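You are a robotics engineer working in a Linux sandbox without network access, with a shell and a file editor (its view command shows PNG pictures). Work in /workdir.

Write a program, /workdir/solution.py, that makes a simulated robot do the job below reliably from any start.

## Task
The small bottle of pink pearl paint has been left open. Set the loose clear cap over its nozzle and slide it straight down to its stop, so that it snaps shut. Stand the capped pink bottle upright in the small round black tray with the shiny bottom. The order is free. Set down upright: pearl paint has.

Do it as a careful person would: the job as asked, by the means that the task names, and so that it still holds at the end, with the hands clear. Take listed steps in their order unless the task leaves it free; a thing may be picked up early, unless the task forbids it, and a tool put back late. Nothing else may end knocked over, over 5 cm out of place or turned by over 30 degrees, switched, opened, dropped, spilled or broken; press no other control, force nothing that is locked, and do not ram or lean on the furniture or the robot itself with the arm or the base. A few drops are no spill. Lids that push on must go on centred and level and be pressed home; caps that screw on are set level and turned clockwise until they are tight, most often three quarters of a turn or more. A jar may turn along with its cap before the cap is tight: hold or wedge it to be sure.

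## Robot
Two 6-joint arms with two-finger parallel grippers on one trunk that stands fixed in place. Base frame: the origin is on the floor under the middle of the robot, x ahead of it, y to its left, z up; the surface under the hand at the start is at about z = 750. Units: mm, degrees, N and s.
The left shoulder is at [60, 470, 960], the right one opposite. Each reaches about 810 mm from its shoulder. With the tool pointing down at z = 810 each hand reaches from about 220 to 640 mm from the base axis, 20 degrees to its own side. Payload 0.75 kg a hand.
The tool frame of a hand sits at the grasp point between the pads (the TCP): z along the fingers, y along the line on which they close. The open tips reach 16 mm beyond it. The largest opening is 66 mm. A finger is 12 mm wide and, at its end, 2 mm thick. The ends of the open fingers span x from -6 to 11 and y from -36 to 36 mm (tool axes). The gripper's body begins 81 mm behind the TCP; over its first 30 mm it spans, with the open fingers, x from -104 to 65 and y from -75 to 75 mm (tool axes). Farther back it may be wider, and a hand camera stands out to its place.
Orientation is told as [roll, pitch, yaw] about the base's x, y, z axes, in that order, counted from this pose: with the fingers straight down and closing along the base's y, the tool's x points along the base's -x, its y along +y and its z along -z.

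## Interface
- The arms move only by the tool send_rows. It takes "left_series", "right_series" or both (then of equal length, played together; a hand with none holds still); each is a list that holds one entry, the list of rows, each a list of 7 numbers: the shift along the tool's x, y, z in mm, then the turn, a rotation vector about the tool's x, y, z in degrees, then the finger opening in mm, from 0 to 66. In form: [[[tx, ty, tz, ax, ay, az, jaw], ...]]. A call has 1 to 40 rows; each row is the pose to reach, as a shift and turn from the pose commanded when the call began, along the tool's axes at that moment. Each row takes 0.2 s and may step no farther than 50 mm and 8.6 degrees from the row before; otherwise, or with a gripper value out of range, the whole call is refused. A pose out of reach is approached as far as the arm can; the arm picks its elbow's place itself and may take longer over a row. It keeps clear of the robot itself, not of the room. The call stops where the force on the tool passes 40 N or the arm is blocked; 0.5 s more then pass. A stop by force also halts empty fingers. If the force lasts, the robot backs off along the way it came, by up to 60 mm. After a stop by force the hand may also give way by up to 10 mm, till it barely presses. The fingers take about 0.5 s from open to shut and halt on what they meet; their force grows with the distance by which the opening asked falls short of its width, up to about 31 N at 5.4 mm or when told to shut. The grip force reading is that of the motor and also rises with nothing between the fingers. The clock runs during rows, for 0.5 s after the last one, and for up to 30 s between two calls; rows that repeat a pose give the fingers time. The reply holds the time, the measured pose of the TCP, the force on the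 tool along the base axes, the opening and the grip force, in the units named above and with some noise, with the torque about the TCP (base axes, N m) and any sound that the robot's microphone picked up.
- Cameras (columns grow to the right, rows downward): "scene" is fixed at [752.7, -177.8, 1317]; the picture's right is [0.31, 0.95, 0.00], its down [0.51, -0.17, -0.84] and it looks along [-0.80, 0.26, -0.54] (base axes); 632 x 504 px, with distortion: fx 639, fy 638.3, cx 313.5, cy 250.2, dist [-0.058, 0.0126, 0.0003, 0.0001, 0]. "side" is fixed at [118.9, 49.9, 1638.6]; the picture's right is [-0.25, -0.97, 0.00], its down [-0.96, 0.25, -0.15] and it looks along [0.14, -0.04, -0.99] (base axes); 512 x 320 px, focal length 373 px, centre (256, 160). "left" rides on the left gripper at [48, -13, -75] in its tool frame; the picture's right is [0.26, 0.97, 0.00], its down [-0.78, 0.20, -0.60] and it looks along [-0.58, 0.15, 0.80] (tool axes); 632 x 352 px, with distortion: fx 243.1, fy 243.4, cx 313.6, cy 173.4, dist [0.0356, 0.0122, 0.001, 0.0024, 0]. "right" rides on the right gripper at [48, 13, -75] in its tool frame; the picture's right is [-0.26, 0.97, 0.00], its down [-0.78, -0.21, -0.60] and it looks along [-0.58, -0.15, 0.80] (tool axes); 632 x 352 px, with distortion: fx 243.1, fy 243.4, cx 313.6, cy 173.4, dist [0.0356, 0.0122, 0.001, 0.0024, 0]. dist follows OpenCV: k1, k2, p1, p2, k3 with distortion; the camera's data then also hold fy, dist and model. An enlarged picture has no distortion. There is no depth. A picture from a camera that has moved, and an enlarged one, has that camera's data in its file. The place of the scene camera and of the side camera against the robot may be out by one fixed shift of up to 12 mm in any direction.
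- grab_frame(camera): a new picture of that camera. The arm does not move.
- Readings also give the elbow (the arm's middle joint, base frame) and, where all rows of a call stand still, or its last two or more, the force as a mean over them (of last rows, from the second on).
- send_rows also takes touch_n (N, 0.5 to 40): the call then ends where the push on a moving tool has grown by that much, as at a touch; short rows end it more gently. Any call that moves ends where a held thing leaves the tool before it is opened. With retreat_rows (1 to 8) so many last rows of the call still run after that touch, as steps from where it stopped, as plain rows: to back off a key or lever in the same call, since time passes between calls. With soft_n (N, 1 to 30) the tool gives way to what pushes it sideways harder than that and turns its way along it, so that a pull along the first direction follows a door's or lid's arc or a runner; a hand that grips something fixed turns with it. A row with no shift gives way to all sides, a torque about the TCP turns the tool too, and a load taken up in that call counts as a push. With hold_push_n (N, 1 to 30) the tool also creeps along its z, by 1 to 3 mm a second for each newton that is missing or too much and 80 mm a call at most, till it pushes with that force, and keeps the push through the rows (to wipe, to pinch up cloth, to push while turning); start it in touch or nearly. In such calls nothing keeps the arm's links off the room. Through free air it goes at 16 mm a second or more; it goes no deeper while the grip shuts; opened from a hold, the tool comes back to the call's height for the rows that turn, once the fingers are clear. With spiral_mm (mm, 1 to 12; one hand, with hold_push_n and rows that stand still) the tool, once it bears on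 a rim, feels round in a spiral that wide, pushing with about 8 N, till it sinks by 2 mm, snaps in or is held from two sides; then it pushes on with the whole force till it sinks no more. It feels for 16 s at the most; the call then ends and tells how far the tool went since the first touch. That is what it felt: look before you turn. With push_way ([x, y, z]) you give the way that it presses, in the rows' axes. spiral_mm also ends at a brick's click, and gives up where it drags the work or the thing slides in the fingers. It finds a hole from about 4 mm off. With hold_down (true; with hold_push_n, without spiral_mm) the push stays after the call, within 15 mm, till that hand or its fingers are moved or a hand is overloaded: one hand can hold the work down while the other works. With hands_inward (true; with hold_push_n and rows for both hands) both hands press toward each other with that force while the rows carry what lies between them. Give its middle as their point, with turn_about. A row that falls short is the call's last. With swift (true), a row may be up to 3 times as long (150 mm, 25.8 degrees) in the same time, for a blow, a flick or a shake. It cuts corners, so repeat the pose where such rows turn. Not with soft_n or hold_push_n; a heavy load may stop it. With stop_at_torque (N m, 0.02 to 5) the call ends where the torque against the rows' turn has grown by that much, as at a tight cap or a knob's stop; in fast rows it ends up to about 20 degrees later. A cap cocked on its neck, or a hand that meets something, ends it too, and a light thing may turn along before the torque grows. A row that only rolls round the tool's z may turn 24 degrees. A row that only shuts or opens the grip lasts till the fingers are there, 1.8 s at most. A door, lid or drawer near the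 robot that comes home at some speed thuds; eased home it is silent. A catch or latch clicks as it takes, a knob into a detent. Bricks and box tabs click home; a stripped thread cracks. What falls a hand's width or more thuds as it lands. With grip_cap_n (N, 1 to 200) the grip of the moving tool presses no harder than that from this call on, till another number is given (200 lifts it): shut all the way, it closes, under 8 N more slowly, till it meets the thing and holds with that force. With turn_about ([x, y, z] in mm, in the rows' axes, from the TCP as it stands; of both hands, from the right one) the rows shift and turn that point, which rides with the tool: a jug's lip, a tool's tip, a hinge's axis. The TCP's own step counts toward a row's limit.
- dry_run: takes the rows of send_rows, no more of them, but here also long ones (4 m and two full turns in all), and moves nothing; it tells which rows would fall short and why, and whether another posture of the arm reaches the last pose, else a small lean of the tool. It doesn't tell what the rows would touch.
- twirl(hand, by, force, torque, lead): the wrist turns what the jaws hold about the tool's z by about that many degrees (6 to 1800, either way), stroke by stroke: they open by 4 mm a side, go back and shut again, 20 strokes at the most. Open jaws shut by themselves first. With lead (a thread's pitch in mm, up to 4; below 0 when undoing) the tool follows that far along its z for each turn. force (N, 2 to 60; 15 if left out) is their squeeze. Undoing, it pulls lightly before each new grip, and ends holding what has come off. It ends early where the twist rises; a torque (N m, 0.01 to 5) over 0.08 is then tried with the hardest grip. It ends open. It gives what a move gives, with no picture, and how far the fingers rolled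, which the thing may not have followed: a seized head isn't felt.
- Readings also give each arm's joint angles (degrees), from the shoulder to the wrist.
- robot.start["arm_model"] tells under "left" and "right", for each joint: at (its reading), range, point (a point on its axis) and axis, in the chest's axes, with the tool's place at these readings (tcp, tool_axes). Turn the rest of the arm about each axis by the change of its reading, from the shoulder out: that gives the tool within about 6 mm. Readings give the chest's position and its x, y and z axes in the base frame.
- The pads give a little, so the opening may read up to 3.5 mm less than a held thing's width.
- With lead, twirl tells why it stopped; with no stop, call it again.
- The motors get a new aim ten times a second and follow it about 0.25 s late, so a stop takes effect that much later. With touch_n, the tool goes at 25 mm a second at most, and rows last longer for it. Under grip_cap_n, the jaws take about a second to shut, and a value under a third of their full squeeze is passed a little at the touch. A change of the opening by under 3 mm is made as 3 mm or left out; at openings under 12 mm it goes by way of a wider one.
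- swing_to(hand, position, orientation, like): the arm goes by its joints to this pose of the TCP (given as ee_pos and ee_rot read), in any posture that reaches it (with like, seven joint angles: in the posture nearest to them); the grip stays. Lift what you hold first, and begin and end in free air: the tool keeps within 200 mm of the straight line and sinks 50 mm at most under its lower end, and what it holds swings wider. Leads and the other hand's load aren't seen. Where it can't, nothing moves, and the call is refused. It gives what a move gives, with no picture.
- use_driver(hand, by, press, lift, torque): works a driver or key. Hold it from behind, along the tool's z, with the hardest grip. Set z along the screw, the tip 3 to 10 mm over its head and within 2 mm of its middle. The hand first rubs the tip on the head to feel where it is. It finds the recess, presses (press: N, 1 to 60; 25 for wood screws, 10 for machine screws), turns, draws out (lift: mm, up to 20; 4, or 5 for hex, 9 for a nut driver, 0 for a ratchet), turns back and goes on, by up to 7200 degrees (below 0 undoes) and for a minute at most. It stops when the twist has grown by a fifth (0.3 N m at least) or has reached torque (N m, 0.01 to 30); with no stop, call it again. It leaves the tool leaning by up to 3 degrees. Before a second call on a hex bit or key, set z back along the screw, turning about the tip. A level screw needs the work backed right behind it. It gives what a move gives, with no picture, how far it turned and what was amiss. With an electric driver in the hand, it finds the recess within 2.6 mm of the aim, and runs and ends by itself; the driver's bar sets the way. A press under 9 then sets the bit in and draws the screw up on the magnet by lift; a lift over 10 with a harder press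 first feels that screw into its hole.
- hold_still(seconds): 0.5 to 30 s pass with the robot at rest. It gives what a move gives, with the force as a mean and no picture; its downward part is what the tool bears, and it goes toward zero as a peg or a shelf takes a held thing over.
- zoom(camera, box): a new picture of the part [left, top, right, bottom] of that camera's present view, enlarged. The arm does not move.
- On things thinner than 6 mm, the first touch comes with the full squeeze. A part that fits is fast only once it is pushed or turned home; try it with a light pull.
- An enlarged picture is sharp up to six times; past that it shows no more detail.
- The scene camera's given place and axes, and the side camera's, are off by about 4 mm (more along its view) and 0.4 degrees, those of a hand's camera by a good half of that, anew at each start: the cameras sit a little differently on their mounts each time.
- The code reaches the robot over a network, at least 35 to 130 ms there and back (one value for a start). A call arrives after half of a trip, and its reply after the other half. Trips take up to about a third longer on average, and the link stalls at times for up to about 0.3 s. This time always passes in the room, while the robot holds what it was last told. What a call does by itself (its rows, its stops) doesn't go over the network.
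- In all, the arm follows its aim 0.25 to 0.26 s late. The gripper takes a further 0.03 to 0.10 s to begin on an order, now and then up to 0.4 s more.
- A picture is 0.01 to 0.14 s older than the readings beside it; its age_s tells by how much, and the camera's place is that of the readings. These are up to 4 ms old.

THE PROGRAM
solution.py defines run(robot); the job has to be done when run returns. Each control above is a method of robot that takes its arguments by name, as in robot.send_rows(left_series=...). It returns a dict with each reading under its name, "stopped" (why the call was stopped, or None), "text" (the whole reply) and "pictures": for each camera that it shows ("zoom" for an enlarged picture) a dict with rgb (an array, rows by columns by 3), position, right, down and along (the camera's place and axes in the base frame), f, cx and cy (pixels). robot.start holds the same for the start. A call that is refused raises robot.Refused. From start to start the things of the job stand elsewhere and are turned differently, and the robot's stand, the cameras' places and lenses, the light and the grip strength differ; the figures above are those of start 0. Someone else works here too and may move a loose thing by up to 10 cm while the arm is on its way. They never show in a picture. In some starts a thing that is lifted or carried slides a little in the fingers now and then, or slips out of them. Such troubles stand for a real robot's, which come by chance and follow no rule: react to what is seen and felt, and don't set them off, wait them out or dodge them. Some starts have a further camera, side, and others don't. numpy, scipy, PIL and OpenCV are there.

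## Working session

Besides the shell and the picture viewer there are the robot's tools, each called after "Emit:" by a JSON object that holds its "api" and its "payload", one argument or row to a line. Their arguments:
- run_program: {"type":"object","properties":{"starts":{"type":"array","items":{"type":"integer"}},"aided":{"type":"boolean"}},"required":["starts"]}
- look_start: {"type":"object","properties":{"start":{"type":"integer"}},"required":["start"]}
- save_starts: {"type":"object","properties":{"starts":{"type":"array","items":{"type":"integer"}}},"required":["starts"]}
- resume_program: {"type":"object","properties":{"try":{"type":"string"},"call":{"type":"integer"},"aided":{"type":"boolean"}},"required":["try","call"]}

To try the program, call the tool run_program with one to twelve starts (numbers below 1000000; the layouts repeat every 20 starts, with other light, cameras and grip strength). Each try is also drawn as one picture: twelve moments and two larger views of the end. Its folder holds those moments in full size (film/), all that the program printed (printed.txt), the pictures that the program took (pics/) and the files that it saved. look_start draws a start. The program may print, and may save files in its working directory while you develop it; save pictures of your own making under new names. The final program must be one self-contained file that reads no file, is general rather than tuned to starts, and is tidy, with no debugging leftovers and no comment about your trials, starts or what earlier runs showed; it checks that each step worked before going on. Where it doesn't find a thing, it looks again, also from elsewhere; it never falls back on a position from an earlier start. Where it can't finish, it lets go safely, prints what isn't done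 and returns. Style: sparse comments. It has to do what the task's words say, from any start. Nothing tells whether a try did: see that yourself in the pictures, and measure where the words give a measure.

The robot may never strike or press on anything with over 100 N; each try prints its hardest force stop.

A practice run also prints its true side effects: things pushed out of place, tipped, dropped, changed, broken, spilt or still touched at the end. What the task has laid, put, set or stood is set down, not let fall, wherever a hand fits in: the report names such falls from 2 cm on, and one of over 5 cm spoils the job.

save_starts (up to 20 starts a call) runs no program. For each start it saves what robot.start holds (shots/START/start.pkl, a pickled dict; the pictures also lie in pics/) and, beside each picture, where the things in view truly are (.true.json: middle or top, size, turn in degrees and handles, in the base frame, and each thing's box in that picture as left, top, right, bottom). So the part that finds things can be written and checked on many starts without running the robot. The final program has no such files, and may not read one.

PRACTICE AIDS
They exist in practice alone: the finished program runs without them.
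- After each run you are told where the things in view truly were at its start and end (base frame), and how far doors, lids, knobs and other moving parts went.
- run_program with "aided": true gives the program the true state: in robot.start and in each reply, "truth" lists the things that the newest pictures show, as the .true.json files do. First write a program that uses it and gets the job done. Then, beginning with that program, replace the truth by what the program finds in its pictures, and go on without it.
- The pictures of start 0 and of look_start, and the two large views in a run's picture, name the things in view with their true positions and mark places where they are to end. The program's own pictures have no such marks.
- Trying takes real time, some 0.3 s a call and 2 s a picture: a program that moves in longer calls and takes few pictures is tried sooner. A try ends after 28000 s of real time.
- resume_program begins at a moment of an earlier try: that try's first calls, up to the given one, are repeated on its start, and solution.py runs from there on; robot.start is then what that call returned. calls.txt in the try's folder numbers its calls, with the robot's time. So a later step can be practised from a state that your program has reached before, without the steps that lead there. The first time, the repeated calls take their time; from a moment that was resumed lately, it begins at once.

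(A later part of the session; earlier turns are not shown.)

Emit:
{"api": "run_program", "payload": {
  "starts": [20,21,23,28,32,36],
  "aided": true
}}

```text
start 20: the program ran to its end; ended at 61 s after 53 calls; force stops 0; side effects: none; picture: runs/012_start20/film.png
truly, at the start (base frame, mm): pearl paint bottle middle [239.0, -11.0, 791.0], turned -10.0 degrees; paint tray top [258.0, 97.0, 752.0], turned -97.0 degrees; pearl paint cap middle [360.0, 300.0, 826.0], turned -90.0 degrees; paint tray middle [258.0, 97.0, 756.0], turned -97.0 degrees; pearl paint bottle middle [360.0, 300.0, 791.0], turned -90.0 degrees; pearl paint cap middle [320.0, -70.0, 760.0], turned -90.0 degrees; chiffon rosette middle [416.0, -170.0, 755.0]; chiffon rosette middle [408.0, -231.0, 755.0]; left trim rosette middle [561.0, 149.0, 760.0]; paper pad middle [464.0, 346.0, 752.0], turned -110.0 degrees; middle trim rosette middle [571.0, 113.0, 761.0]; right trim rosette middle [583.0, 75.0, 762.0]; sunflower card middle [558.0, 1.0, 751.0], turned -92.0 degrees; sealed kraft envelope middle [559.0, -11.0, 750.0], turned -92.0 degrees; old card front middle [505.0, -315.0, 750.0], turned -94.0 degrees; card kit pack middle [512.0, 371.0, 756.0], turned -110.0 degrees
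truly, at the end (base frame, mm): pearl paint bottle middle [239.0, -11.0, 791.0], turned -10.0 degrees; paint tray top [258.0, 97.0, 752.0], turned -97.0 degrees; paint tray middle [258.0, 97.0, 756.0], turned -97.0 degrees; pearl paint cap middle [360.0, 300.0, 826.0], turned -90.0 degrees; pearl paint cap middle [320.0, -70.0, 760.0], turned -90.0 degrees; pearl paint bottle middle [360.0, 300.0, 791.0], turned -90.0 degrees; chiffon rosette middle [408.0, -231.0, 755.0]; chiffon rosette middle [416.0, -170.0, 755.0]; old card front middle [505.0, -315.0, 750.0], turned -94.0 degrees; left trim rosette middle [561.0, 149.0, 760.0]; middle trim rosette middle [571.0, 113.0, 761.0]; paper pad middle [464.0, 346.0, 752.0], turned -110.0 degrees; chiffon ribbon middle [412.0, -498.0, 750.0], its own corners [[384.0, -386.0, 750.0], [384.0, -608.0, 751.0], [434.0, -611.0, 750.0], [434.0, -388.0, 750.0]], 100% lying open; sunflower card middle [558.0, 1.0, 751.0], turned -92.0 degrees; right trim rosette middle [583.0, 75.0, 762.0]; sealed kraft envelope middle [559.0, -11.0, 750.0], turned -92.0 degrees
truly, parts that move: punch lever turns from 0 (shut) to 20 (open) degrees: -0 at the start, -0 to -0 on the way, -0 at the end; punch ram slides from 0 (shut) to 16 (open) mm: -0 at the start, -0 to -0 on the way, -0 at the end; front flap turns from 0 (shut) to 175 (open) degrees: -0 at the start, -0 to -0 on the way, -0 at the end
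left swing [280, 330, 980] [280.2, 329.1, 974.4] [0.5, 1.6, -15.0] None 1.6
right swing [280, -130, 980] [282.3, -130.3, 966.0] [-1.6, 1.9, 14.7] None 2.7

start 21: the program ran to its end; ended at 59 s after 53 calls; force stops 0; side effects: none; picture: runs/012_start21/film.png
truly, at the start (base frame, mm): pearl paint bottle middle [315.0, 58.0, 791.0], turned -3.0 degrees; paint tray top [411.0, 186.0, 752.0], turned -91.0 degrees; pearl paint cap middle [460.0, 300.0, 826.0], turned -90.0 degrees; pearl paint bottle middle [460.0, 300.0, 791.0], turned -90.0 degrees; paint tray middle [411.0, 186.0, 756.0], turned -91.0 degrees; pearl paint cap middle [420.0, -70.0, 760.0], turned -90.0 degrees; paper pad middle [564.0, 346.0, 752.0], turned -110.0 degrees; left trim rosette middle [661.0, 149.0, 760.0]; card kit pack middle [612.0, 371.0, 756.0], turned -110.0 degrees; middle trim rosette middle [671.0, 113.0, 761.0]; chiffon rosette middle [516.0, -170.0, 755.0]; right trim rosette middle [683.0, 75.0, 762.0]; chipboard tag middle [710.0, 276.0, 756.0], turned -90.0 degrees; chiffon rosette middle [508.0, -231.0, 755.0]; cream rosette middle [686.0, 373.0, 767.0]; front flap middle [722.0, 134.0, 760.0], turned to -0.0 degrees (shut 0.0, open 175.0)
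truly, at the end (base frame, mm): pearl paint bottle middle [315.0, 58.0, 791.0], turned -3.0 degrees; paint tray top [411.0, 186.0, 752.0], turned -91.0 degrees; pearl paint cap middle [460.0, 300.0, 826.0], turned -90.0 degrees; paint tray middle [411.0, 186.0, 756.0], turned -91.0 degrees; pearl paint bottle middle [460.0, 300.0, 791.0], turned -90.0 degrees; paper pad middle [564.0, 346.0, 752.0], turned -110.0 degrees; left trim rosette middle [661.0, 149.0, 760.0]; card kit pack middle [612.0, 371.0, 756.0], turned -110.0 degrees; middle trim rosette middle [671.0, 113.0, 761.0]; pearl paint cap middle [420.0, -70.0, 760.0], turned -90.0 degrees; right trim rosette middle [683.0, 75.0, 762.0]; chiffon rosette middle [508.0, -231.0, 755.0]; front flap middle [722.0, 134.0, 760.0], turned to -0.0 degrees (shut 0.0, open 175.0); sunflower card middle [658.0, 1.0, 751.0], turned -92.0 degrees; rose card middle [726.0, 128.0, 758.0], turned -74.0 degrees; cream rosette middle [686.0, 373.0, 767.0]
truly, parts that move: front flap turns from 0 (shut) to 175 (open) degrees: -0 at the start, -0 to -0 on the way, -0 at the end; punch lever turns from 0 (shut) to 20 (open) degrees: -0 at the start, -0 to -0 on the way, -0 at the end; punch ram slides from 0 (shut) to 16 (open) mm: -0 at the start, -0 to -0 on the way, -0 at the end
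left swing [280, 330, 980] [279.7, 328.9, 974.5] [0.5, 1.5, -14.9] None 1.6
right swing [280, -130, 980] [280.0, -128.4, 965.7] [-1.6, 1.7, 14.7] None 3.1

start 23: the program crashed; ended at 30 s after 27 calls; force stops 0; side effects: none; picture: runs/012_start23/film.png
truly, at the start (base frame, mm): pearl paint bottle middle [385.0, -145.0, 791.0], turned -87.0 degrees; paint tray top [415.0, -29.0, 752.0], turned 179.0 degrees; paint tray middle [415.0, -29.0, 756.0], turned 179.0 degrees; pearl paint cap middle [420.0, -120.0, 760.0], turned -90.0 degrees; pearl paint bottle middle [460.0, 250.0, 791.0], turned -90.0 degrees; chiffon rosette middle [508.0, -281.0, 755.0]; chiffon rosette middle [516.0, -220.0, 755.0]; left trim rosette middle [661.0, 99.0, 760.0]; middle trim rosette middle [671.0, 63.0, 761.0]; paper pad middle [564.0, 296.0, 752.0], turned -110.0 degrees; right trim rosette middle [683.0, 25.0, 762.0]; sunflower card middle [658.0, -49.0, 751.0], turned -92.0 degrees; sealed kraft envelope middle [659.0, -61.0, 750.0], turned -92.0 degrees; old card front middle [605.0, -365.0, 750.0], turned -94.0 degrees; card kit pack middle [612.0, 321.0, 756.0], turned -110.0 degrees; front flap middle [722.0, 84.0, 760.0], turned to -0.0 degrees (shut 0.0, open 175.0)
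truly, at the end (base frame, mm): pearl paint bottle middle [385.0, -145.0, 791.0], turned -87.0 degrees; paint tray top [415.0, -29.0, 752.0], turned 179.0 degrees; pearl paint cap middle [420.0, -120.0, 760.0], turned -90.0 degrees; paint tray middle [415.0, -29.0, 756.0], turned 179.0 degrees; chiffon rosette middle [516.0, -220.0, 755.0]; chiffon rosette middle [508.0, -281.0, 755.0]; pearl paint bottle middle [460.0, 250.0, 791.0], turned -90.0 degrees; sealed kraft envelope middle [659.0, -61.0, 750.0], turned -92.0 degrees; sunflower card middle [658.0, -49.0, 751.0], turned -92.0 degrees; coloured pencil middle [678.0, -271.0, 753.0], turned -168.0 degrees; right trim rosette middle [683.0, 25.0, 762.0]; old card front middle [605.0, -365.0, 750.0], turned -94.0 degrees; middle trim rosette middle [671.0, 63.0, 761.0]; glitter glue bottle middle [725.0, -255.0, 791.0], turned -102.0 degrees; left trim rosette middle [661.0, 99.0, 760.0]; paper pad middle [564.0, 296.0, 752.0], turned -110.0 degrees
truly, parts that move: front flap turns from 0 (shut) to 175 (open) degrees: -0 at the start, -0 to -0 on the way, -0 at the end; punch lever turns from 0 (shut) to 20 (open) degrees: -0 at the start, -0 to -0 on the way, -0 at the end; punch ram slides from 0 (shut) to 16 (open) mm: -0 at the start, -0 to -0 on the way, -0 at the end
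left swing [280, 330, 980] [280.0, 329.1, 974.0] [0.5, 1.5, -14.8] None 2.0
right swing [280, -130, 980] [278.6, -134.4, 974.9] [-0.9, 0.9, 14.8] None 3.3
Traceback (most recent call last):
  File "solution.py", line 205, in run
    Rr.go([b[0] - 15, b[1] - 15, z], tilted(pitch, 45), quiet=True)
    ~~~~~^^^^^^^^^^^^^^^^^^^^^^^^^^^^^^^^^^^^^^^^^^^^^^^^^^^^^^^^^^
  File "solution.py", line 161, in go
    r = g.call('send_rows', **{h + '_series': [[[float(v) for v in x] for x in rows]]}, **kw)
  File "solution.py", line 39, in call
    r = getattr(self.robot, name)(**kw)
Refused: row 1 steps farther than a row can; nothing moved

start 28: the program ran to its end; ended at 62 s after 53 calls; force stops 0; side effects: none; picture: runs/012_start28/film.png
truly, at the start (base frame, mm): pearl paint bottle middle [274.0, -131.0, 791.0], turned 14.0 degrees; paint tray top [322.0, 66.0, 752.0], turned 20.0 degrees; pearl paint cap middle [360.0, 250.0, 826.0], turned -90.0 degrees; paint tray middle [322.0, 66.0, 756.0], turned 20.0 degrees; pearl paint bottle middle [360.0, 250.0, 791.0], turned -90.0 degrees; chiffon rosette middle [417.0, -220.0, 755.0]; chiffon rosette middle [408.0, -281.0, 755.0]; pearl paint cap middle [320.0, -120.0, 760.0], turned -90.0 degrees; left trim rosette middle [561.0, 99.0, 760.0]; middle trim rosette middle [571.0, 63.0, 761.0]; glitter glue cap middle [625.0, -255.0, 826.0], turned -102.0 degrees; right trim rosette middle [583.0, 26.0, 762.0]; paper pad middle [464.0, 296.0, 752.0], turned -109.0 degrees; old card front middle [505.0, -365.0, 750.0], turned -94.0 degrees; sunflower card middle [558.0, -49.0, 751.0], turned -92.0 degrees; sealed kraft envelope middle [559.0, -61.0, 750.0], turned -92.0 degrees
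truly, at the end (base frame, mm): pearl paint bottle middle [274.0, -131.0, 791.0], turned 14.0 degrees; paint tray top [322.0, 66.0, 752.0], turned 20.0 degrees; paint tray middle [322.0, 66.0, 756.0], turned 20.0 degrees; pearl paint cap middle [360.0, 250.0, 826.0], turned -90.0 degrees; pearl paint bottle middle [360.0, 250.0, 791.0], turned -90.0 degrees; pearl paint cap middle [320.0, -120.0, 760.0], turned -90.0 degrees; chiffon rosette middle [408.0, -281.0, 755.0]; left trim rosette middle [561.0, 99.0, 760.0]; middle trim rosette middle [571.0, 63.0, 761.0]; chiffon rosette middle [417.0, -220.0, 755.0]; paper pad middle [464.0, 296.0, 752.0], turned -109.0 degrees; right trim rosette middle [583.0, 26.0, 762.0]; sunflower card middle [558.0, -49.0, 751.0], turned -92.0 degrees; sealed kraft envelope middle [559.0, -61.0, 750.0], turned -92.0 degrees; front flap middle [622.0, 84.0, 760.0], turned to -0.0 degrees (shut 0.0, open 175.0); old card front middle [505.0, -365.0, 750.0], turned -94.0 degrees
truly, parts that move: punch ram slides from 0 (shut) to 16 (open) mm: -0 at the start, -0 to -0 on the way, -0 at the end; punch lever turns from 0 (shut) to 20 (open) degrees: -0 at the start, -0 to -0 on the way, -0 at the end; front flap turns from 0 (shut) to 175 (open) degrees: -0 at the start, -0 to -0 on the way, -0 at the end
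left swing [280, 330, 980] [280.0, 329.6, 974.4] [0.6, 1.1, -14.9] None 2.1
right swing [280, -130, 980] [281.9, -131.3, 980.6] [-0.1, 0.2, 14.9] None 3.2

start 32: the program ran to its end; ended at 57 s after 53 calls; force stops 0; side effects: none; picture: runs/012_start32/film.png
truly, at the start (base frame, mm): pearl paint bottle middle [372.0, 33.0, 791.0], turned -158.0 degrees; paint tray top [328.0, 129.0, 752.0], turned -179.0 degrees; paint tray middle [328.0, 129.0, 756.0], turned -179.0 degrees; pearl paint cap middle [510.0, 250.0, 826.0], turned -90.0 degrees; pearl paint cap middle [470.0, -120.0, 760.0], turned -90.0 degrees; pearl paint bottle middle [510.0, 250.0, 791.0], turned -90.0 degrees; chiffon rosette middle [566.0, -220.0, 755.0]; chiffon rosette middle [558.0, -281.0, 755.0]; paper pad middle [614.0, 296.0, 752.0], turned -110.0 degrees
truly, at the end (base frame, mm): pearl paint bottle middle [372.0, 33.0, 791.0], turned -158.0 degrees; paint tray top [328.0, 129.0, 752.0], turned -179.0 degrees; paint tray middle [328.0, 129.0, 756.0], turned -179.0 degrees; pearl paint cap middle [510.0, 250.0, 826.0], turned -90.0 degrees; pearl paint bottle middle [510.0, 250.0, 791.0], turned -90.0 degrees; pearl paint cap middle [470.0, -120.0, 760.0], turned -90.0 degrees; paper pad middle [614.0, 296.0, 752.0], turned -110.0 degrees; chiffon rosette middle [558.0, -281.0, 755.0]; chiffon rosette middle [566.0, -220.0, 755.0]; card kit pack middle [662.0, 321.0, 756.0], turned -110.0 degrees; left trim rosette middle [711.0, 99.0, 760.0]; middle trim rosette middle [721.0, 63.0, 761.0]; right trim rosette middle [733.0, 25.0, 762.0]; chiffon ribbon middle [562.0, -548.0, 750.0], its own corners [[534.0, -436.0, 750.0], [534.0, -658.0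, 751.0], [584.0, -661.0, 750.0], [584.0, -438.0, 750.0]], 100% lying open; old card front middle [655.0, -365.0, 750.0], turned -94.0 degrees; sunflower card middle [708.0, -49.0, 751.0], turned -92.0 degrees
truly, parts that move: front flap turns from 0 (shut) to 175 (open) degrees: -0 at the start, -0 to -0 on the way, -0 at the end
left swing [280, 330, 980] [280.0, 328.1, 974.7] [0.6, 1.5, -14.9] None 1.6
right swing [280, -130, 980] [281.7, -130.1, 965.8] [-1.4, 1.6, 14.3] None 2.7

start 36: the program ran to its end; ended at 60 s after 53 calls; force stops 0; side effects: none; picture: runs/012_start36/film.png
truly, at the start (base frame, mm): pearl paint bottle middle [327.0, -37.0, 791.0], turned -130.0 degrees; paint tray top [443.0, 97.0, 752.0], turned -137.0 degrees; pearl paint cap middle [460.0, 250.0, 826.0], turned -90.0 degrees; paint tray middle [443.0, 97.0, 756.0], turned -137.0 degrees; pearl paint bottle middle [460.0, 250.0, 791.0], turned -90.0 degrees; pearl paint cap middle [420.0, -120.0, 760.0], turned -90.0 degrees; chiffon rosette middle [516.0, -220.0, 755.0]; paper pad middle [564.0, 296.0, 752.0], turned -110.0 degrees; chiffon rosette middle [508.0, -281.0, 755.0]; left trim rosette middle [661.0, 99.0, 760.0]; middle trim rosette middle [671.0, 63.0, 761.0]; card kit pack middle [612.0, 321.0, 756.0], turned -110.0 degrees; right trim rosette middle [683.0, 25.0, 762.0]; sunflower card middle [658.0, -49.0, 751.0], turned -92.0 degrees
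truly, at the end (base frame, mm): pearl paint bottle middle [327.0, -37.0, 791.0], turned -130.0 degrees; paint tray top [443.0, 97.0, 752.0], turned -137.0 degrees; paint tray middle [443.0, 97.0, 756.0], turned -137.0 degrees; pearl paint cap middle [460.0, 250.0, 826.0], turned -90.0 degrees; pearl paint bottle middle [460.0, 250.0, 791.0], turned -90.0 degrees; left trim rosette middle [661.0, 99.0, 760.0]; paper pad middle [564.0, 296.0, 752.0], turned -110.0 degrees; middle trim rosette middle [671.0, 63.0, 761.0]; pearl paint cap middle [420.0, -120.0, 760.0], turned -90.0 degrees; right trim rosette middle [683.0, 25.0, 762.0]; sunflower card middle [658.0, -49.0, 751.0], turned -92.0 degrees; card kit pack middle [612.0, 321.0, 756.0], turned -110.0 degrees; front flap middle [722.0, 84.0, 760.0], turned to -0.0 degrees (shut 0.0, open 175.0); sealed kraft envelope middle [659.0, -61.0, 750.0], turned -92.0 degrees; rose card middle [725.0, 78.0, 758.0], turned -74.0 degrees; chipboard tag middle [710.0, 226.0, 756.0], turned -90.0 degrees
truly, parts that move: punch lever turns from 0 (shut) to 20 (open) degrees: -0 at the start, -0 to -0 on the way, -0 at the end; punch ram slides from 0 (shut) to 16 (open) mm: -0 at the start, -0 to -0 on the way, -0 at the end; front flap turns from 0 (shut) to 175 (open) degrees: -0 at the start, -0 to -0 on the way, -0 at the end
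left swing [280, 330, 980] [279.8, 328.8, 974.6] [0.5, 1.6, -14.9] None 1.8
right swing [280, -130, 980] [280.9, -130.7, 980.2] [-0.3, 0.3, 14.6] None 3.0
```

```bash
cd /workdir; ls; ls dev runs; cat dev/base.py
```

```text
dev
pics
runs
shots
solution.py
start0
tools_summary.py
dev:
an2.py
an3.py
an4.py
an5.py
base.py
ex1.py
ex2.py
ex3.py
ex4.py
ex5.py
ex6.py
ex7.py
ex8.py
montage.py
ortho.py
plot.py
reg.py

runs:
002_start1
003_start1
004_start1
005_start10
005_start17
006_start17
006_start3
007_start17
008_start17
009_start17
010_start17
011_start17
012_start20
012_start21
012_start23
012_start28
012_start32
012_start36
import pickle
import numpy as np
import cv2
from scipy.spatial.transform import Rotation as Rot

DOWN = np.diag([-1.0, 1.0, -1.0])

def rpy_to_R(rpy):
    return Rot.from_euler('xyz', rpy, degrees=True).as_matrix() @ DOWN

def R_to_rpy(R):
    return Rot.from_matrix(R @ DOWN).as_euler('xyz', degrees=True)

def project(pic, P):
    P = np.asarray(P, float)
    d = P - np.asarray(pic['position'])
    z = d @ np.asarray(pic['along'])
    x = d @ np.asarray(pic['right']) / z
    y = d @ np.asarray(pic['down']) / z
    if pic.get('dist') is not None:
        k1, k2, p1, p2, k3 = pic['dist']
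        r2 = x * x + y * y
        g = 1 + r2 * (k1 + r2 * (k2 + r2 * k3))
        x, y = x * g + 2 * p1 * x * y + p2 * (r2 + 2 * x * x), y * g + p1 * (r2 + 2 * y * y) + 2 * p2 * x * y
    return np.stack([pic['cx'] + pic['f'] * x, pic['cy'] + pic.get('fy', pic['f']) * y], -1)

class Rig:
    def __init__(self, robot):
        self.robot = robot
        self.last = robot.start
        self.cmd = {h: self.pose(h) for h in ('left', 'right')}
        self.jaw = {h: min(66.0, robot.start[h + '_opening']) for h in ('left', 'right')}
        self.log = []
        self.views = dict(robot.start['pictures'])
        self.truth = robot.start.get('truth')
    def pose(self, h):
        return np.array(self.last[h + '_ee_pos'], float), rpy_to_R(self.last[h + '_ee_rot'])
    def call(self, name, tag='', **kw):
        r = getattr(self.robot, name)(**kw)
        if 'left_ee_pos' in r:
            self.last = r
        if r.get('truth'):
            self.truth = r['truth']
        self.log.append((name, tag, kw, r, {h: (self.cmd[h][0].copy(), self.cmd[h][1].copy()) for h in self.cmd}))
        return r
    def move(self, h, p=None, R=None, jaw=None, step=30, astep=7, hold=0, **kw):
        p0, R0 = self.cmd[h]
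        p = p0 if p is None else np.array(p, float)
        R = R0 if R is None else R
        jaw = self.jaw[h] if jaw is None else jaw
        d = R0.T @ (p - p0)
        rv = Rot.from_matrix(R0.T @ R).as_rotvec(degrees=True)
        n = int(max(1, np.ceil(np.linalg.norm(d) / step), np.ceil(np.linalg.norm(rv) / astep)))
        rows = [[*(d * k / n), *(rv * k / n), jaw] for k in range(1, n + 1)]
        rows += [rows[-1]] * hold
        rows = [[float(v) for v in r] for r in rows]
        self.cmd[h] = (p, R)
        self.jaw[h] = jaw
        r = self.call('send_rows', **{h + '_series': [rows]}, **kw)
        print(h, 'cmd', np.round(p, 1), np.round(R_to_rpy(R), 1), 'got', r[h + '_ee_pos'], r[h + '_ee_rot'], 'F', r[h + '_wrist_force'], 'jaw', r[h + '_opening'], r[h + '_finger_force'], r['stopped'], list(r.get('pictures', {})))
        return r
    def frame(self, cam, tag=''):
        p = self.call('grab_frame', tag, camera=cam)['pictures'][cam]
        self.views[cam] = p
        return p
    def zoom(self, cam, c, w, h=None, tag=''):
        h = h or w
        H, W = self.views[cam]['rgb'].shape[:2]
        x0 = int(np.clip(c[0] - w / 2, 0, W - w)); y0 = int(np.clip(c[1] - h / 2, 0, H - h))
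        return self.call('zoom', tag, camera=cam, box=[x0, y0, x0 + int(w), y0 + int(h)])['pictures']['zoom']
    def save(self):
        pickle.dump((self.robot.start, self.log), open('log.pkl', 'wb'))

def things(truth):
    out = {}
    ts = truth['things'] if isinstance(truth, dict) else truth
    bs = sorted([t for t in ts if t['name'] == 'pearl paint bottle'], key=lambda t: t['centre'][1])
    cs = sorted([t for t in ts if t['name'] == 'pearl paint cap'], key=lambda t: t['centre'][1])
    out['bottle'] = np.array(bs[0]['centre']); out['cap'] = np.array(cs[0]['centre'])
    if len(bs) > 1: out['blue'] = np.array(bs[-1]['centre'])
    out['tray'] = np.array([t for t in ts if t['name'] == 'paint tray' and 'centre' in t][0]['centre'])
    return out

class Arm:
    J = [0, 1, 3, 4, 5, 6]
    def __init__(self, start, h):
        m = start['arm_model'][h]
        C = np.array(start['chest axes']).T
        o = np.array(start['chest position'])
        self.q0 = np.array(m['at'])[self.J]
        self.pts = np.array(m['point'])[self.J] @ C.T + o
        ax = np.array(m['axis'])[self.J] @ C.T
        self.ax = ax / np.linalg.norm(ax, axis=1)[:, None]
        self.tcp = C @ m['tcp'] + o
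        self.R0 = Rot.from_matrix(C @ np.array(m['tool_axes']).T).as_matrix()
    def fk(self, q, jac=False):
        R, t = np.eye(3), np.zeros(3)
        A, Pn = [], []
        for a, p, d in zip(self.ax, self.pts, np.radians(np.asarray(q) - self.q0)):
            A.append(R @ a); Pn.append(R @ p + t)
            Ri = Rot.from_rotvec(a * d).as_matrix()
            t = t + R @ (p - Ri @ p)
            R = R @ Ri
        p = R @ self.tcp + t
        if jac:
            A = np.array(A)
            return p, R @ self.R0, np.vstack([np.radians(np.cross(A, p - np.array(Pn))).T, A.T])
        return p, R @ self.R0
    def ik(self, p, R, q):
        q = np.array(q, float)
        for _ in range(40):
            p1, R1, J = self.fk(q, True)
            e = np.r_[p - p1, Rot.from_matrix(R @ R1.T).as_rotvec(degrees=True)]
            if np.abs(e).max() < 1e-4:
                break
            dq = np.linalg.solve(J.T @ J + 1e-6 * np.eye(6), J.T @ e)
            q += dq / max(1, np.abs(dq).max() / 15)
        return q

def tilted(pitch=0.0, yaw=0.0):
    return Rot.from_euler('yz', [-pitch, yaw], degrees=True).as_matrix() @ DOWN

class Hand:
    def __init__(self, g, h):
        self.g, self.h = g, h
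        self.arm = Arm(g.robot.start, h)
        self.lag_up = np.array([-0.12, 0.35, -0.1, -0.1, -0.1, -0.2])
        self.lag_dn = np.array([0.12, 2.6, 0.6, 0.1, 0.1, 0.2])
    def q(self):
        g = self.g
        return self.arm.ik(*g.pose(self.h), np.array(g.last[self.h + '_joint angles'])[Arm.J])
    def swing(self, p, R):
        g, h = self.g, self.h
        r = g.call('swing_to', hand=h, position=[float(v) for v in p], orientation=[float(v) for v in R_to_rpy(R)], like=list(g.last[h + '_joint angles']))
        g.cmd[h] = (np.array(p, float), R)
        g.log[-1][4][h] = g.cmd[h]
        print(h, 'swing', p, r[h + '_ee_pos'], r[h + '_ee_rot'], r['stopped'], r['t'])
    def go(self, p=None, R=None, jaw=None, step=15, astep=5, hold=1, quiet=False, **kw):
        g, h, A = self.g, self.h, self.arm
        p0, R0 = g.pose(h)
        p = p0 if p is None else np.array(p, float)
        R = R0 if R is None else R
        jaw = g.jaw[h] if jaw is None else jaw
        q0 = q = self.q()
        pc, Rc = g.cmd[h]
        lag = q - A.ik(pc, Rc, q)
        rv = Rot.from_matrix(R0.T @ R).as_rotvec(degrees=True)
        n = int(max(3, np.ceil(np.linalg.norm(p - p0) / step), np.ceil(np.linalg.norm(rv) / astep)))
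        rows = []
        for k in range(1, n + 1):
            q1 = A.ik(p0 + (p - p0) * k / n, R0 @ Rot.from_rotvec(rv * k / n, degrees=True).as_matrix(), q)
            w = np.clip((q1 - q) * n / 0.06, -1, 1)
            want = (self.lag_up + self.lag_dn) / 2 + w * (self.lag_up - self.lag_dn) / 2
            lag = lag + (want - lag) * (0.75 if k == 1 else 1)
            q = q1
            pk, Rk = A.fk(q - lag)
            rows.append([*(Rc.T @ (pk - pc)), *Rot.from_matrix(Rc.T @ Rk).as_rotvec(degrees=True), jaw])
        rows += [rows[-1]] * hold
        g.cmd[h] = (pk, Rk)
        g.jaw[h] = jaw
        r = g.call('send_rows', **{h + '_series': [[[float(v) for v in x] for x in rows]]}, **kw)
        q1 = self.q()
        if r['stopped']:
            g.cmd[h] = g.pose(h)
        else:
            seen = q1 - (q - lag)
            for i in range(6):
                if abs(w[i]) == 1 and (q1 - q0)[i] * w[i] > 0.05:
                    t = self.lag_up if w[i] > 0 else self.lag_dn
                    t[i] += 0.25 * (seen[i] - t[i])
        p1, R1 = g.pose(h)
        if not quiet:
            print(h, 'go', np.round(p, 1), 'err', np.round(p1 - p, 1), np.round(Rot.from_matrix(R1 @ R.T).as_rotvec(degrees=True), 1), 'dq', np.round(q - q0, 2), 'qerr', np.round(q1 - q, 2), 'F', r[h + '_wrist_force'], r[h + '_opening'], r['stopped'])
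        return r
    def settle(self, p, R, tol=0.6, tries=5, **kw):
        for k in range(tries):
            self.go(p, R, **kw)
            if np.linalg.norm(self.g.pose(self.h)[0] - p) < tol:
                break
```

```bash
cd /workdir; cat dev/ex8.py; cat dev/reg.py; cat dev/ortho.py; cat dev/montage.py; ls runs/012_start20 runs/012_start20/pics
```

```text
def run(robot):
    np.set_printoptions(suppress=True, linewidth=200)
    g = Rig(robot)
    T = things(robot.start['truth'])
    L, Rr = Hand(g, 'left'), Hand(g, 'right')
    c, b, t = T['cap'], T['bottle'], T['tray']
    L.swing([280, 330, 980], tilted(0, -15))
    Rr.swing([280, -130, 980], tilted(0, 15))
    for x in (260, 350, 440):
        Rr.go([x, -130, 980], tilted(0, 15), quiet=True)
        g.frame('right', 'survey')
    Rr.go([c[0], c[1], 880], tilted(0, 15), quiet=True)
    g.frame('right', 'near')
    for jaw in (66, 40, 14):
        Rr.go(jaw=jaw, hold=4, quiet=True)
        g.frame('right', 'jaw')
        g.zoom('right', (316, 150), 210, 117, 'jawzoom')
    a = np.degrees(np.arctan2(*(b - c)[1::-1]))
    a = (a + 120) % 360 - 120
    for z in (850, 800):
        Rr.go([c[0], c[1], z], tilted(0, a), jaw=40 if z > 810 else 30, quiet=True)
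        p = g.frame('right', 'cap')
        g.zoom('right', project(p, c), 140, 78, 'capzoom')
    Rr.go([c[0], c[1], 900], tilted(0, a), jaw=66, quiet=True)
    for pitch, z in ((0, 900), (0, 870), (25, 870)):
        Rr.go([b[0] - 15, b[1] - 15, z], tilted(pitch, 45), quiet=True)
        p = g.frame('right', 'bottle')
        g.zoom('right', project(p, b), 260, 145, 'bottlezoom')
    Rr.go([300, -300, 980], tilted(0, 15), quiet=True)
    for x in (260, 350, 440):
        L.go([x, 150, 980], tilted(0, -15), quiet=True)
        g.frame('left', 'survey')
    L.go([t[0] + 10, t[1] + 15, 880], tilted(0, -15), quiet=True)
    g.frame('left', 'near')
    for jaw in (66, 40, 14):
        L.go(jaw=jaw, hold=4, quiet=True)
        g.frame('left', 'jaw')
        g.zoom('left', (316, 150), 210, 117, 'jawzoom')
    g.save()
import sys; sys.path.insert(0,'dev')
from base import *
from ortho import ortho,hp
from scipy.optimize import least_squares
np.set_printoptions(precision=2,suppress=True,linewidth=200)
def moved(pic,x,c):
    R=Rot.from_rotvec(x[3:],degrees=True)
    q=dict(pic); q['position']=c+x[:3]+R.apply(np.array(pic['position'])-c)
    for k in ('right','down','along'): q[k]=R.apply(np.array(pic[k]))
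    return q
box=(200,700,-400,300)
def feat(im,ok):
    f=hp(im,ok,1.2,6)
    return np.tanh(f/0.03).astype(np.float32)*cv2.erode(ok.astype('uint8'),np.ones((3,3)))
def register(pic,tcp,REF,x=None):
    x=np.zeros(6) if x is None else x
    for srch,half in ((22,18),(5,14),(3,14)):
        q=moved(pic,x,tcp)
        im,ok=ortho(q,box,1.0); F=feat(im,ok)
        P=[];U=[]
        for i in range(half+srch,F.shape[0]-half-srch,14):
            for j in range(half+srch,F.shape[1]-half-srch,14):
                if not ok[i-half:i+half+1,j-half:j+half+1].all(): continue
                W=REF[i-half-srch:i+half+srch+1,j-half-srch:j+half+srch+1]
                c=cv2.matchTemplate(W,F[i-half:i+half+1,j-half:j+half+1],cv2.TM_CCOEFF_NORMED)
                a,b=np.unravel_index(c.argmax(),c.shape)
                if c[a,b]<0.5 or min(a,b)==0 or max(a,b)==2*srch: continue
                da=(c[a+1,b]-c[a-1,b])/(2*(2*c[a,b]-c[a+1,b]-c[a-1,b])+1e-9); db=(c[a,b+1]-c[a,b-1])/(2*(2*c[a,b]-c[a,b+1]-c[a,b-1])+1e-9)
                P.append([box[1]-(i+a+da-srch),box[3]-(j+b+db-srch),750]); U.append(project(q,[box[1]-i,box[3]-j,750]))
        P=np.array(P);U=np.array(U)
        if len(P)<8: return None
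        for fs in (5,2,0.7):
            s=least_squares(lambda x:(project(moved(pic,x,tcp),P)-U).ravel(),x,loss='cauchy',f_scale=fs); x=s.x
    e=np.linalg.norm(s.fun.reshape(-1,2),axis=1)
    return x,(e<1).sum(),len(e),np.median(e)
if __name__=='__main__':
  for run in sys.argv[1:]:
    start,log=pickle.load(open(run+'/log.pkl','rb'))
    REF=None
    for n,tag,kw,r,c in log:
        if tag=='tile':
            im,ok=ortho(r['pictures']['zoom'],box,1.0); f=feat(im,ok)
            if REF is None: REF=f
            REF[ok]=f[ok]
    last=start; x=None
    for n,tag,kw,r,c in log:
        if 'left_ee_pos' in r: last=r
        if tag=='cal':
            h=kw['camera']; pic=r['pictures'][h]; tcp=np.array(last[h+'_ee_pos'])
            o=register(pic,tcp,REF)
            print(h,tcp,last[h+'_ee_rot'],'q',last[h+'_joint angles'],o)
import sys; sys.path.insert(0,'dev')
from base import *
def ortho(pic, box, res, z=750):
    x0,x1,y0,y1=box
    X,Y=np.meshgrid(np.arange(x1,x0,-res),np.arange(y1,y0,-res),indexing='ij')
    P=np.stack([X,Y,np.full_like(X,z)],-1).astype(float)
    u=project(pic,P).astype(np.float32)
    d=P-pic['position']; zz=d@pic['along']
    H,W=pic['rgb'].shape[:2]
    ok=(zz>0.45*np.linalg.norm(d,axis=-1))&(u[...,0]>1)&(u[...,1]>1)&(u[...,0]<W-2)&(u[...,1]<H-2)
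    im=cv2.remap(pic['rgb'],u[...,0]-0.5,u[...,1]-0.5,cv2.INTER_LINEAR)
    return im*ok[...,None],ok
def hp(im,ok,s1=1.5,s2=8):
    g=np.log(im.astype(np.float32).mean(2)+4); w=ok.astype(np.float32)
    B=lambda s: cv2.GaussianBlur(g*w,(0,0),s)/(cv2.GaussianBlur(w,(0,0),s)+1e-6)
    return (B(s1)-B(s2))*ok
if __name__=='__main__':
    from montage import montage
    out=[]
    for run in sys.argv[1:]:
        start,log=pickle.load(open(run+'/log.pkl','rb'))
        box=(200,700,-350,280)
        M=None
        for n,tag,kw,r,c in log:
            if tag=='tile':
                im,ok=ortho(r['pictures']['zoom'],box,1.0)
                if M is None: M=im.copy();OK=ok.copy()
                M[ok]=im[ok]; OK|=ok
        cal=[r['pictures'][kw['camera']] for n,tag,kw,r,c in log if tag=='cal']
        for im,ok in [(M,OK),ortho(cal[0],box,1.0),ortho(cal[2],box,1.0)]:
            out.append(np.dstack([np.clip(128+hp(im,ok)*1500,0,255).astype('uint8')]*3))
    montage(out,'pics/m.png',3,1)
import sys, numpy as np
from PIL import Image, ImageDraw
def montage(files, out, cols=3, gamma=0.6, scale=1.0):
    ims=[Image.open(f).convert('RGB') if isinstance(f,str) else Image.fromarray(f) for f in files]
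    if scale!=1: ims=[i.resize((int(i.width*scale),int(i.height*scale)),Image.LANCZOS) for i in ims]
    w=max(i.width for i in ims)
    rows=[ims[k:k+cols] for k in range(0,len(ims),cols)]
    H=sum(max(i.height for i in r) for r in rows)
    W=Image.new('RGB',(w*min(cols,len(ims)),H)); y=0; n=0
    for r in rows:
        for k,i in enumerate(r):
            a=(255*(np.asarray(i)/255.)**gamma).astype('uint8'); im=Image.fromarray(a)
            if isinstance(files[n],str): ImageDraw.Draw(im).text((3,3),'/'.join(files[n].split('/')[-3:]).replace('/pics',''),fill=(255,255,0))
            W.paste(im,(k*w,y)); n+=1
        y+=max(i.height for i in r)
    W.save(out)
if __name__=='__main__':
    a=sys.argv[1:]
    montage(a[3:],a[0],int(a[1]),float(a[2]))
runs/012_start20:
calls.txt
film
film.png
log.pkl
pics
printed.txt
solution.py

runs/012_start20/pics:
000_left.json
000_left.png
000_right.json
000_right.png
000_scene.json
000_scene.png
000_side.json
000_side.png
004_right.json
004_right.png
007_right.json
007_right.png
009_right.json
009_right.png
012_right.json
012_right.png
014_right.json
014_right.png
015_zoom.json
015_zoom.png
017_right.json
017_right.png
018_zoom.json
018_zoom.png
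021_right.json
021_right.png
022_zoom.json
022_zoom.png
025_right.json
025_right.png
026_zoom.json
026_zoom.png
028_right.json
028_right.png
029_zoom.json
029_zoom.png
033_right.json
033_right.png
034_zoom.json
034_zoom.png
036_right.json
036_right.png
037_zoom.json
037_zoom.png
039_right.json
039_right.png
040_zoom.json
040_zoom.png
044_left.json
044_left.png
047_left.json
047_left.png
049_left.json
049_left.png
052_left.json
052_left.png
054_left.json
054_left.png
055_zoom.json
055_zoom.png
057_left.json
057_left.png
058_zoom.json
058_zoom.png
061_left.json
061_left.png
062_zoom.json
062_zoom.png
```

```bash
cd /workdir; R=runs/012_start20/pics; python3 dev/montage.py pics/m.png 3 0.8 $R/000_scene.png $R/004_right.png $R/007_right.png $R/009_right.png $R/012_right.png $R/014_right.png $R/015_zoom.png $R/018_zoom.png $R/022_zoom.png; python3 dev/montage.py pics/m2.png 3 0.8 $R/025_right.png $R/026_zoom.png $R/028_right.png $R/029_zoom.png $R/033_right.png $R/034_zoom.png $R/036_right.png $R/037_zoom.png $R/039_right.png $R/040_zoom.png $R/044_left.png $R/052_left.png
```

```text
(no output)
```

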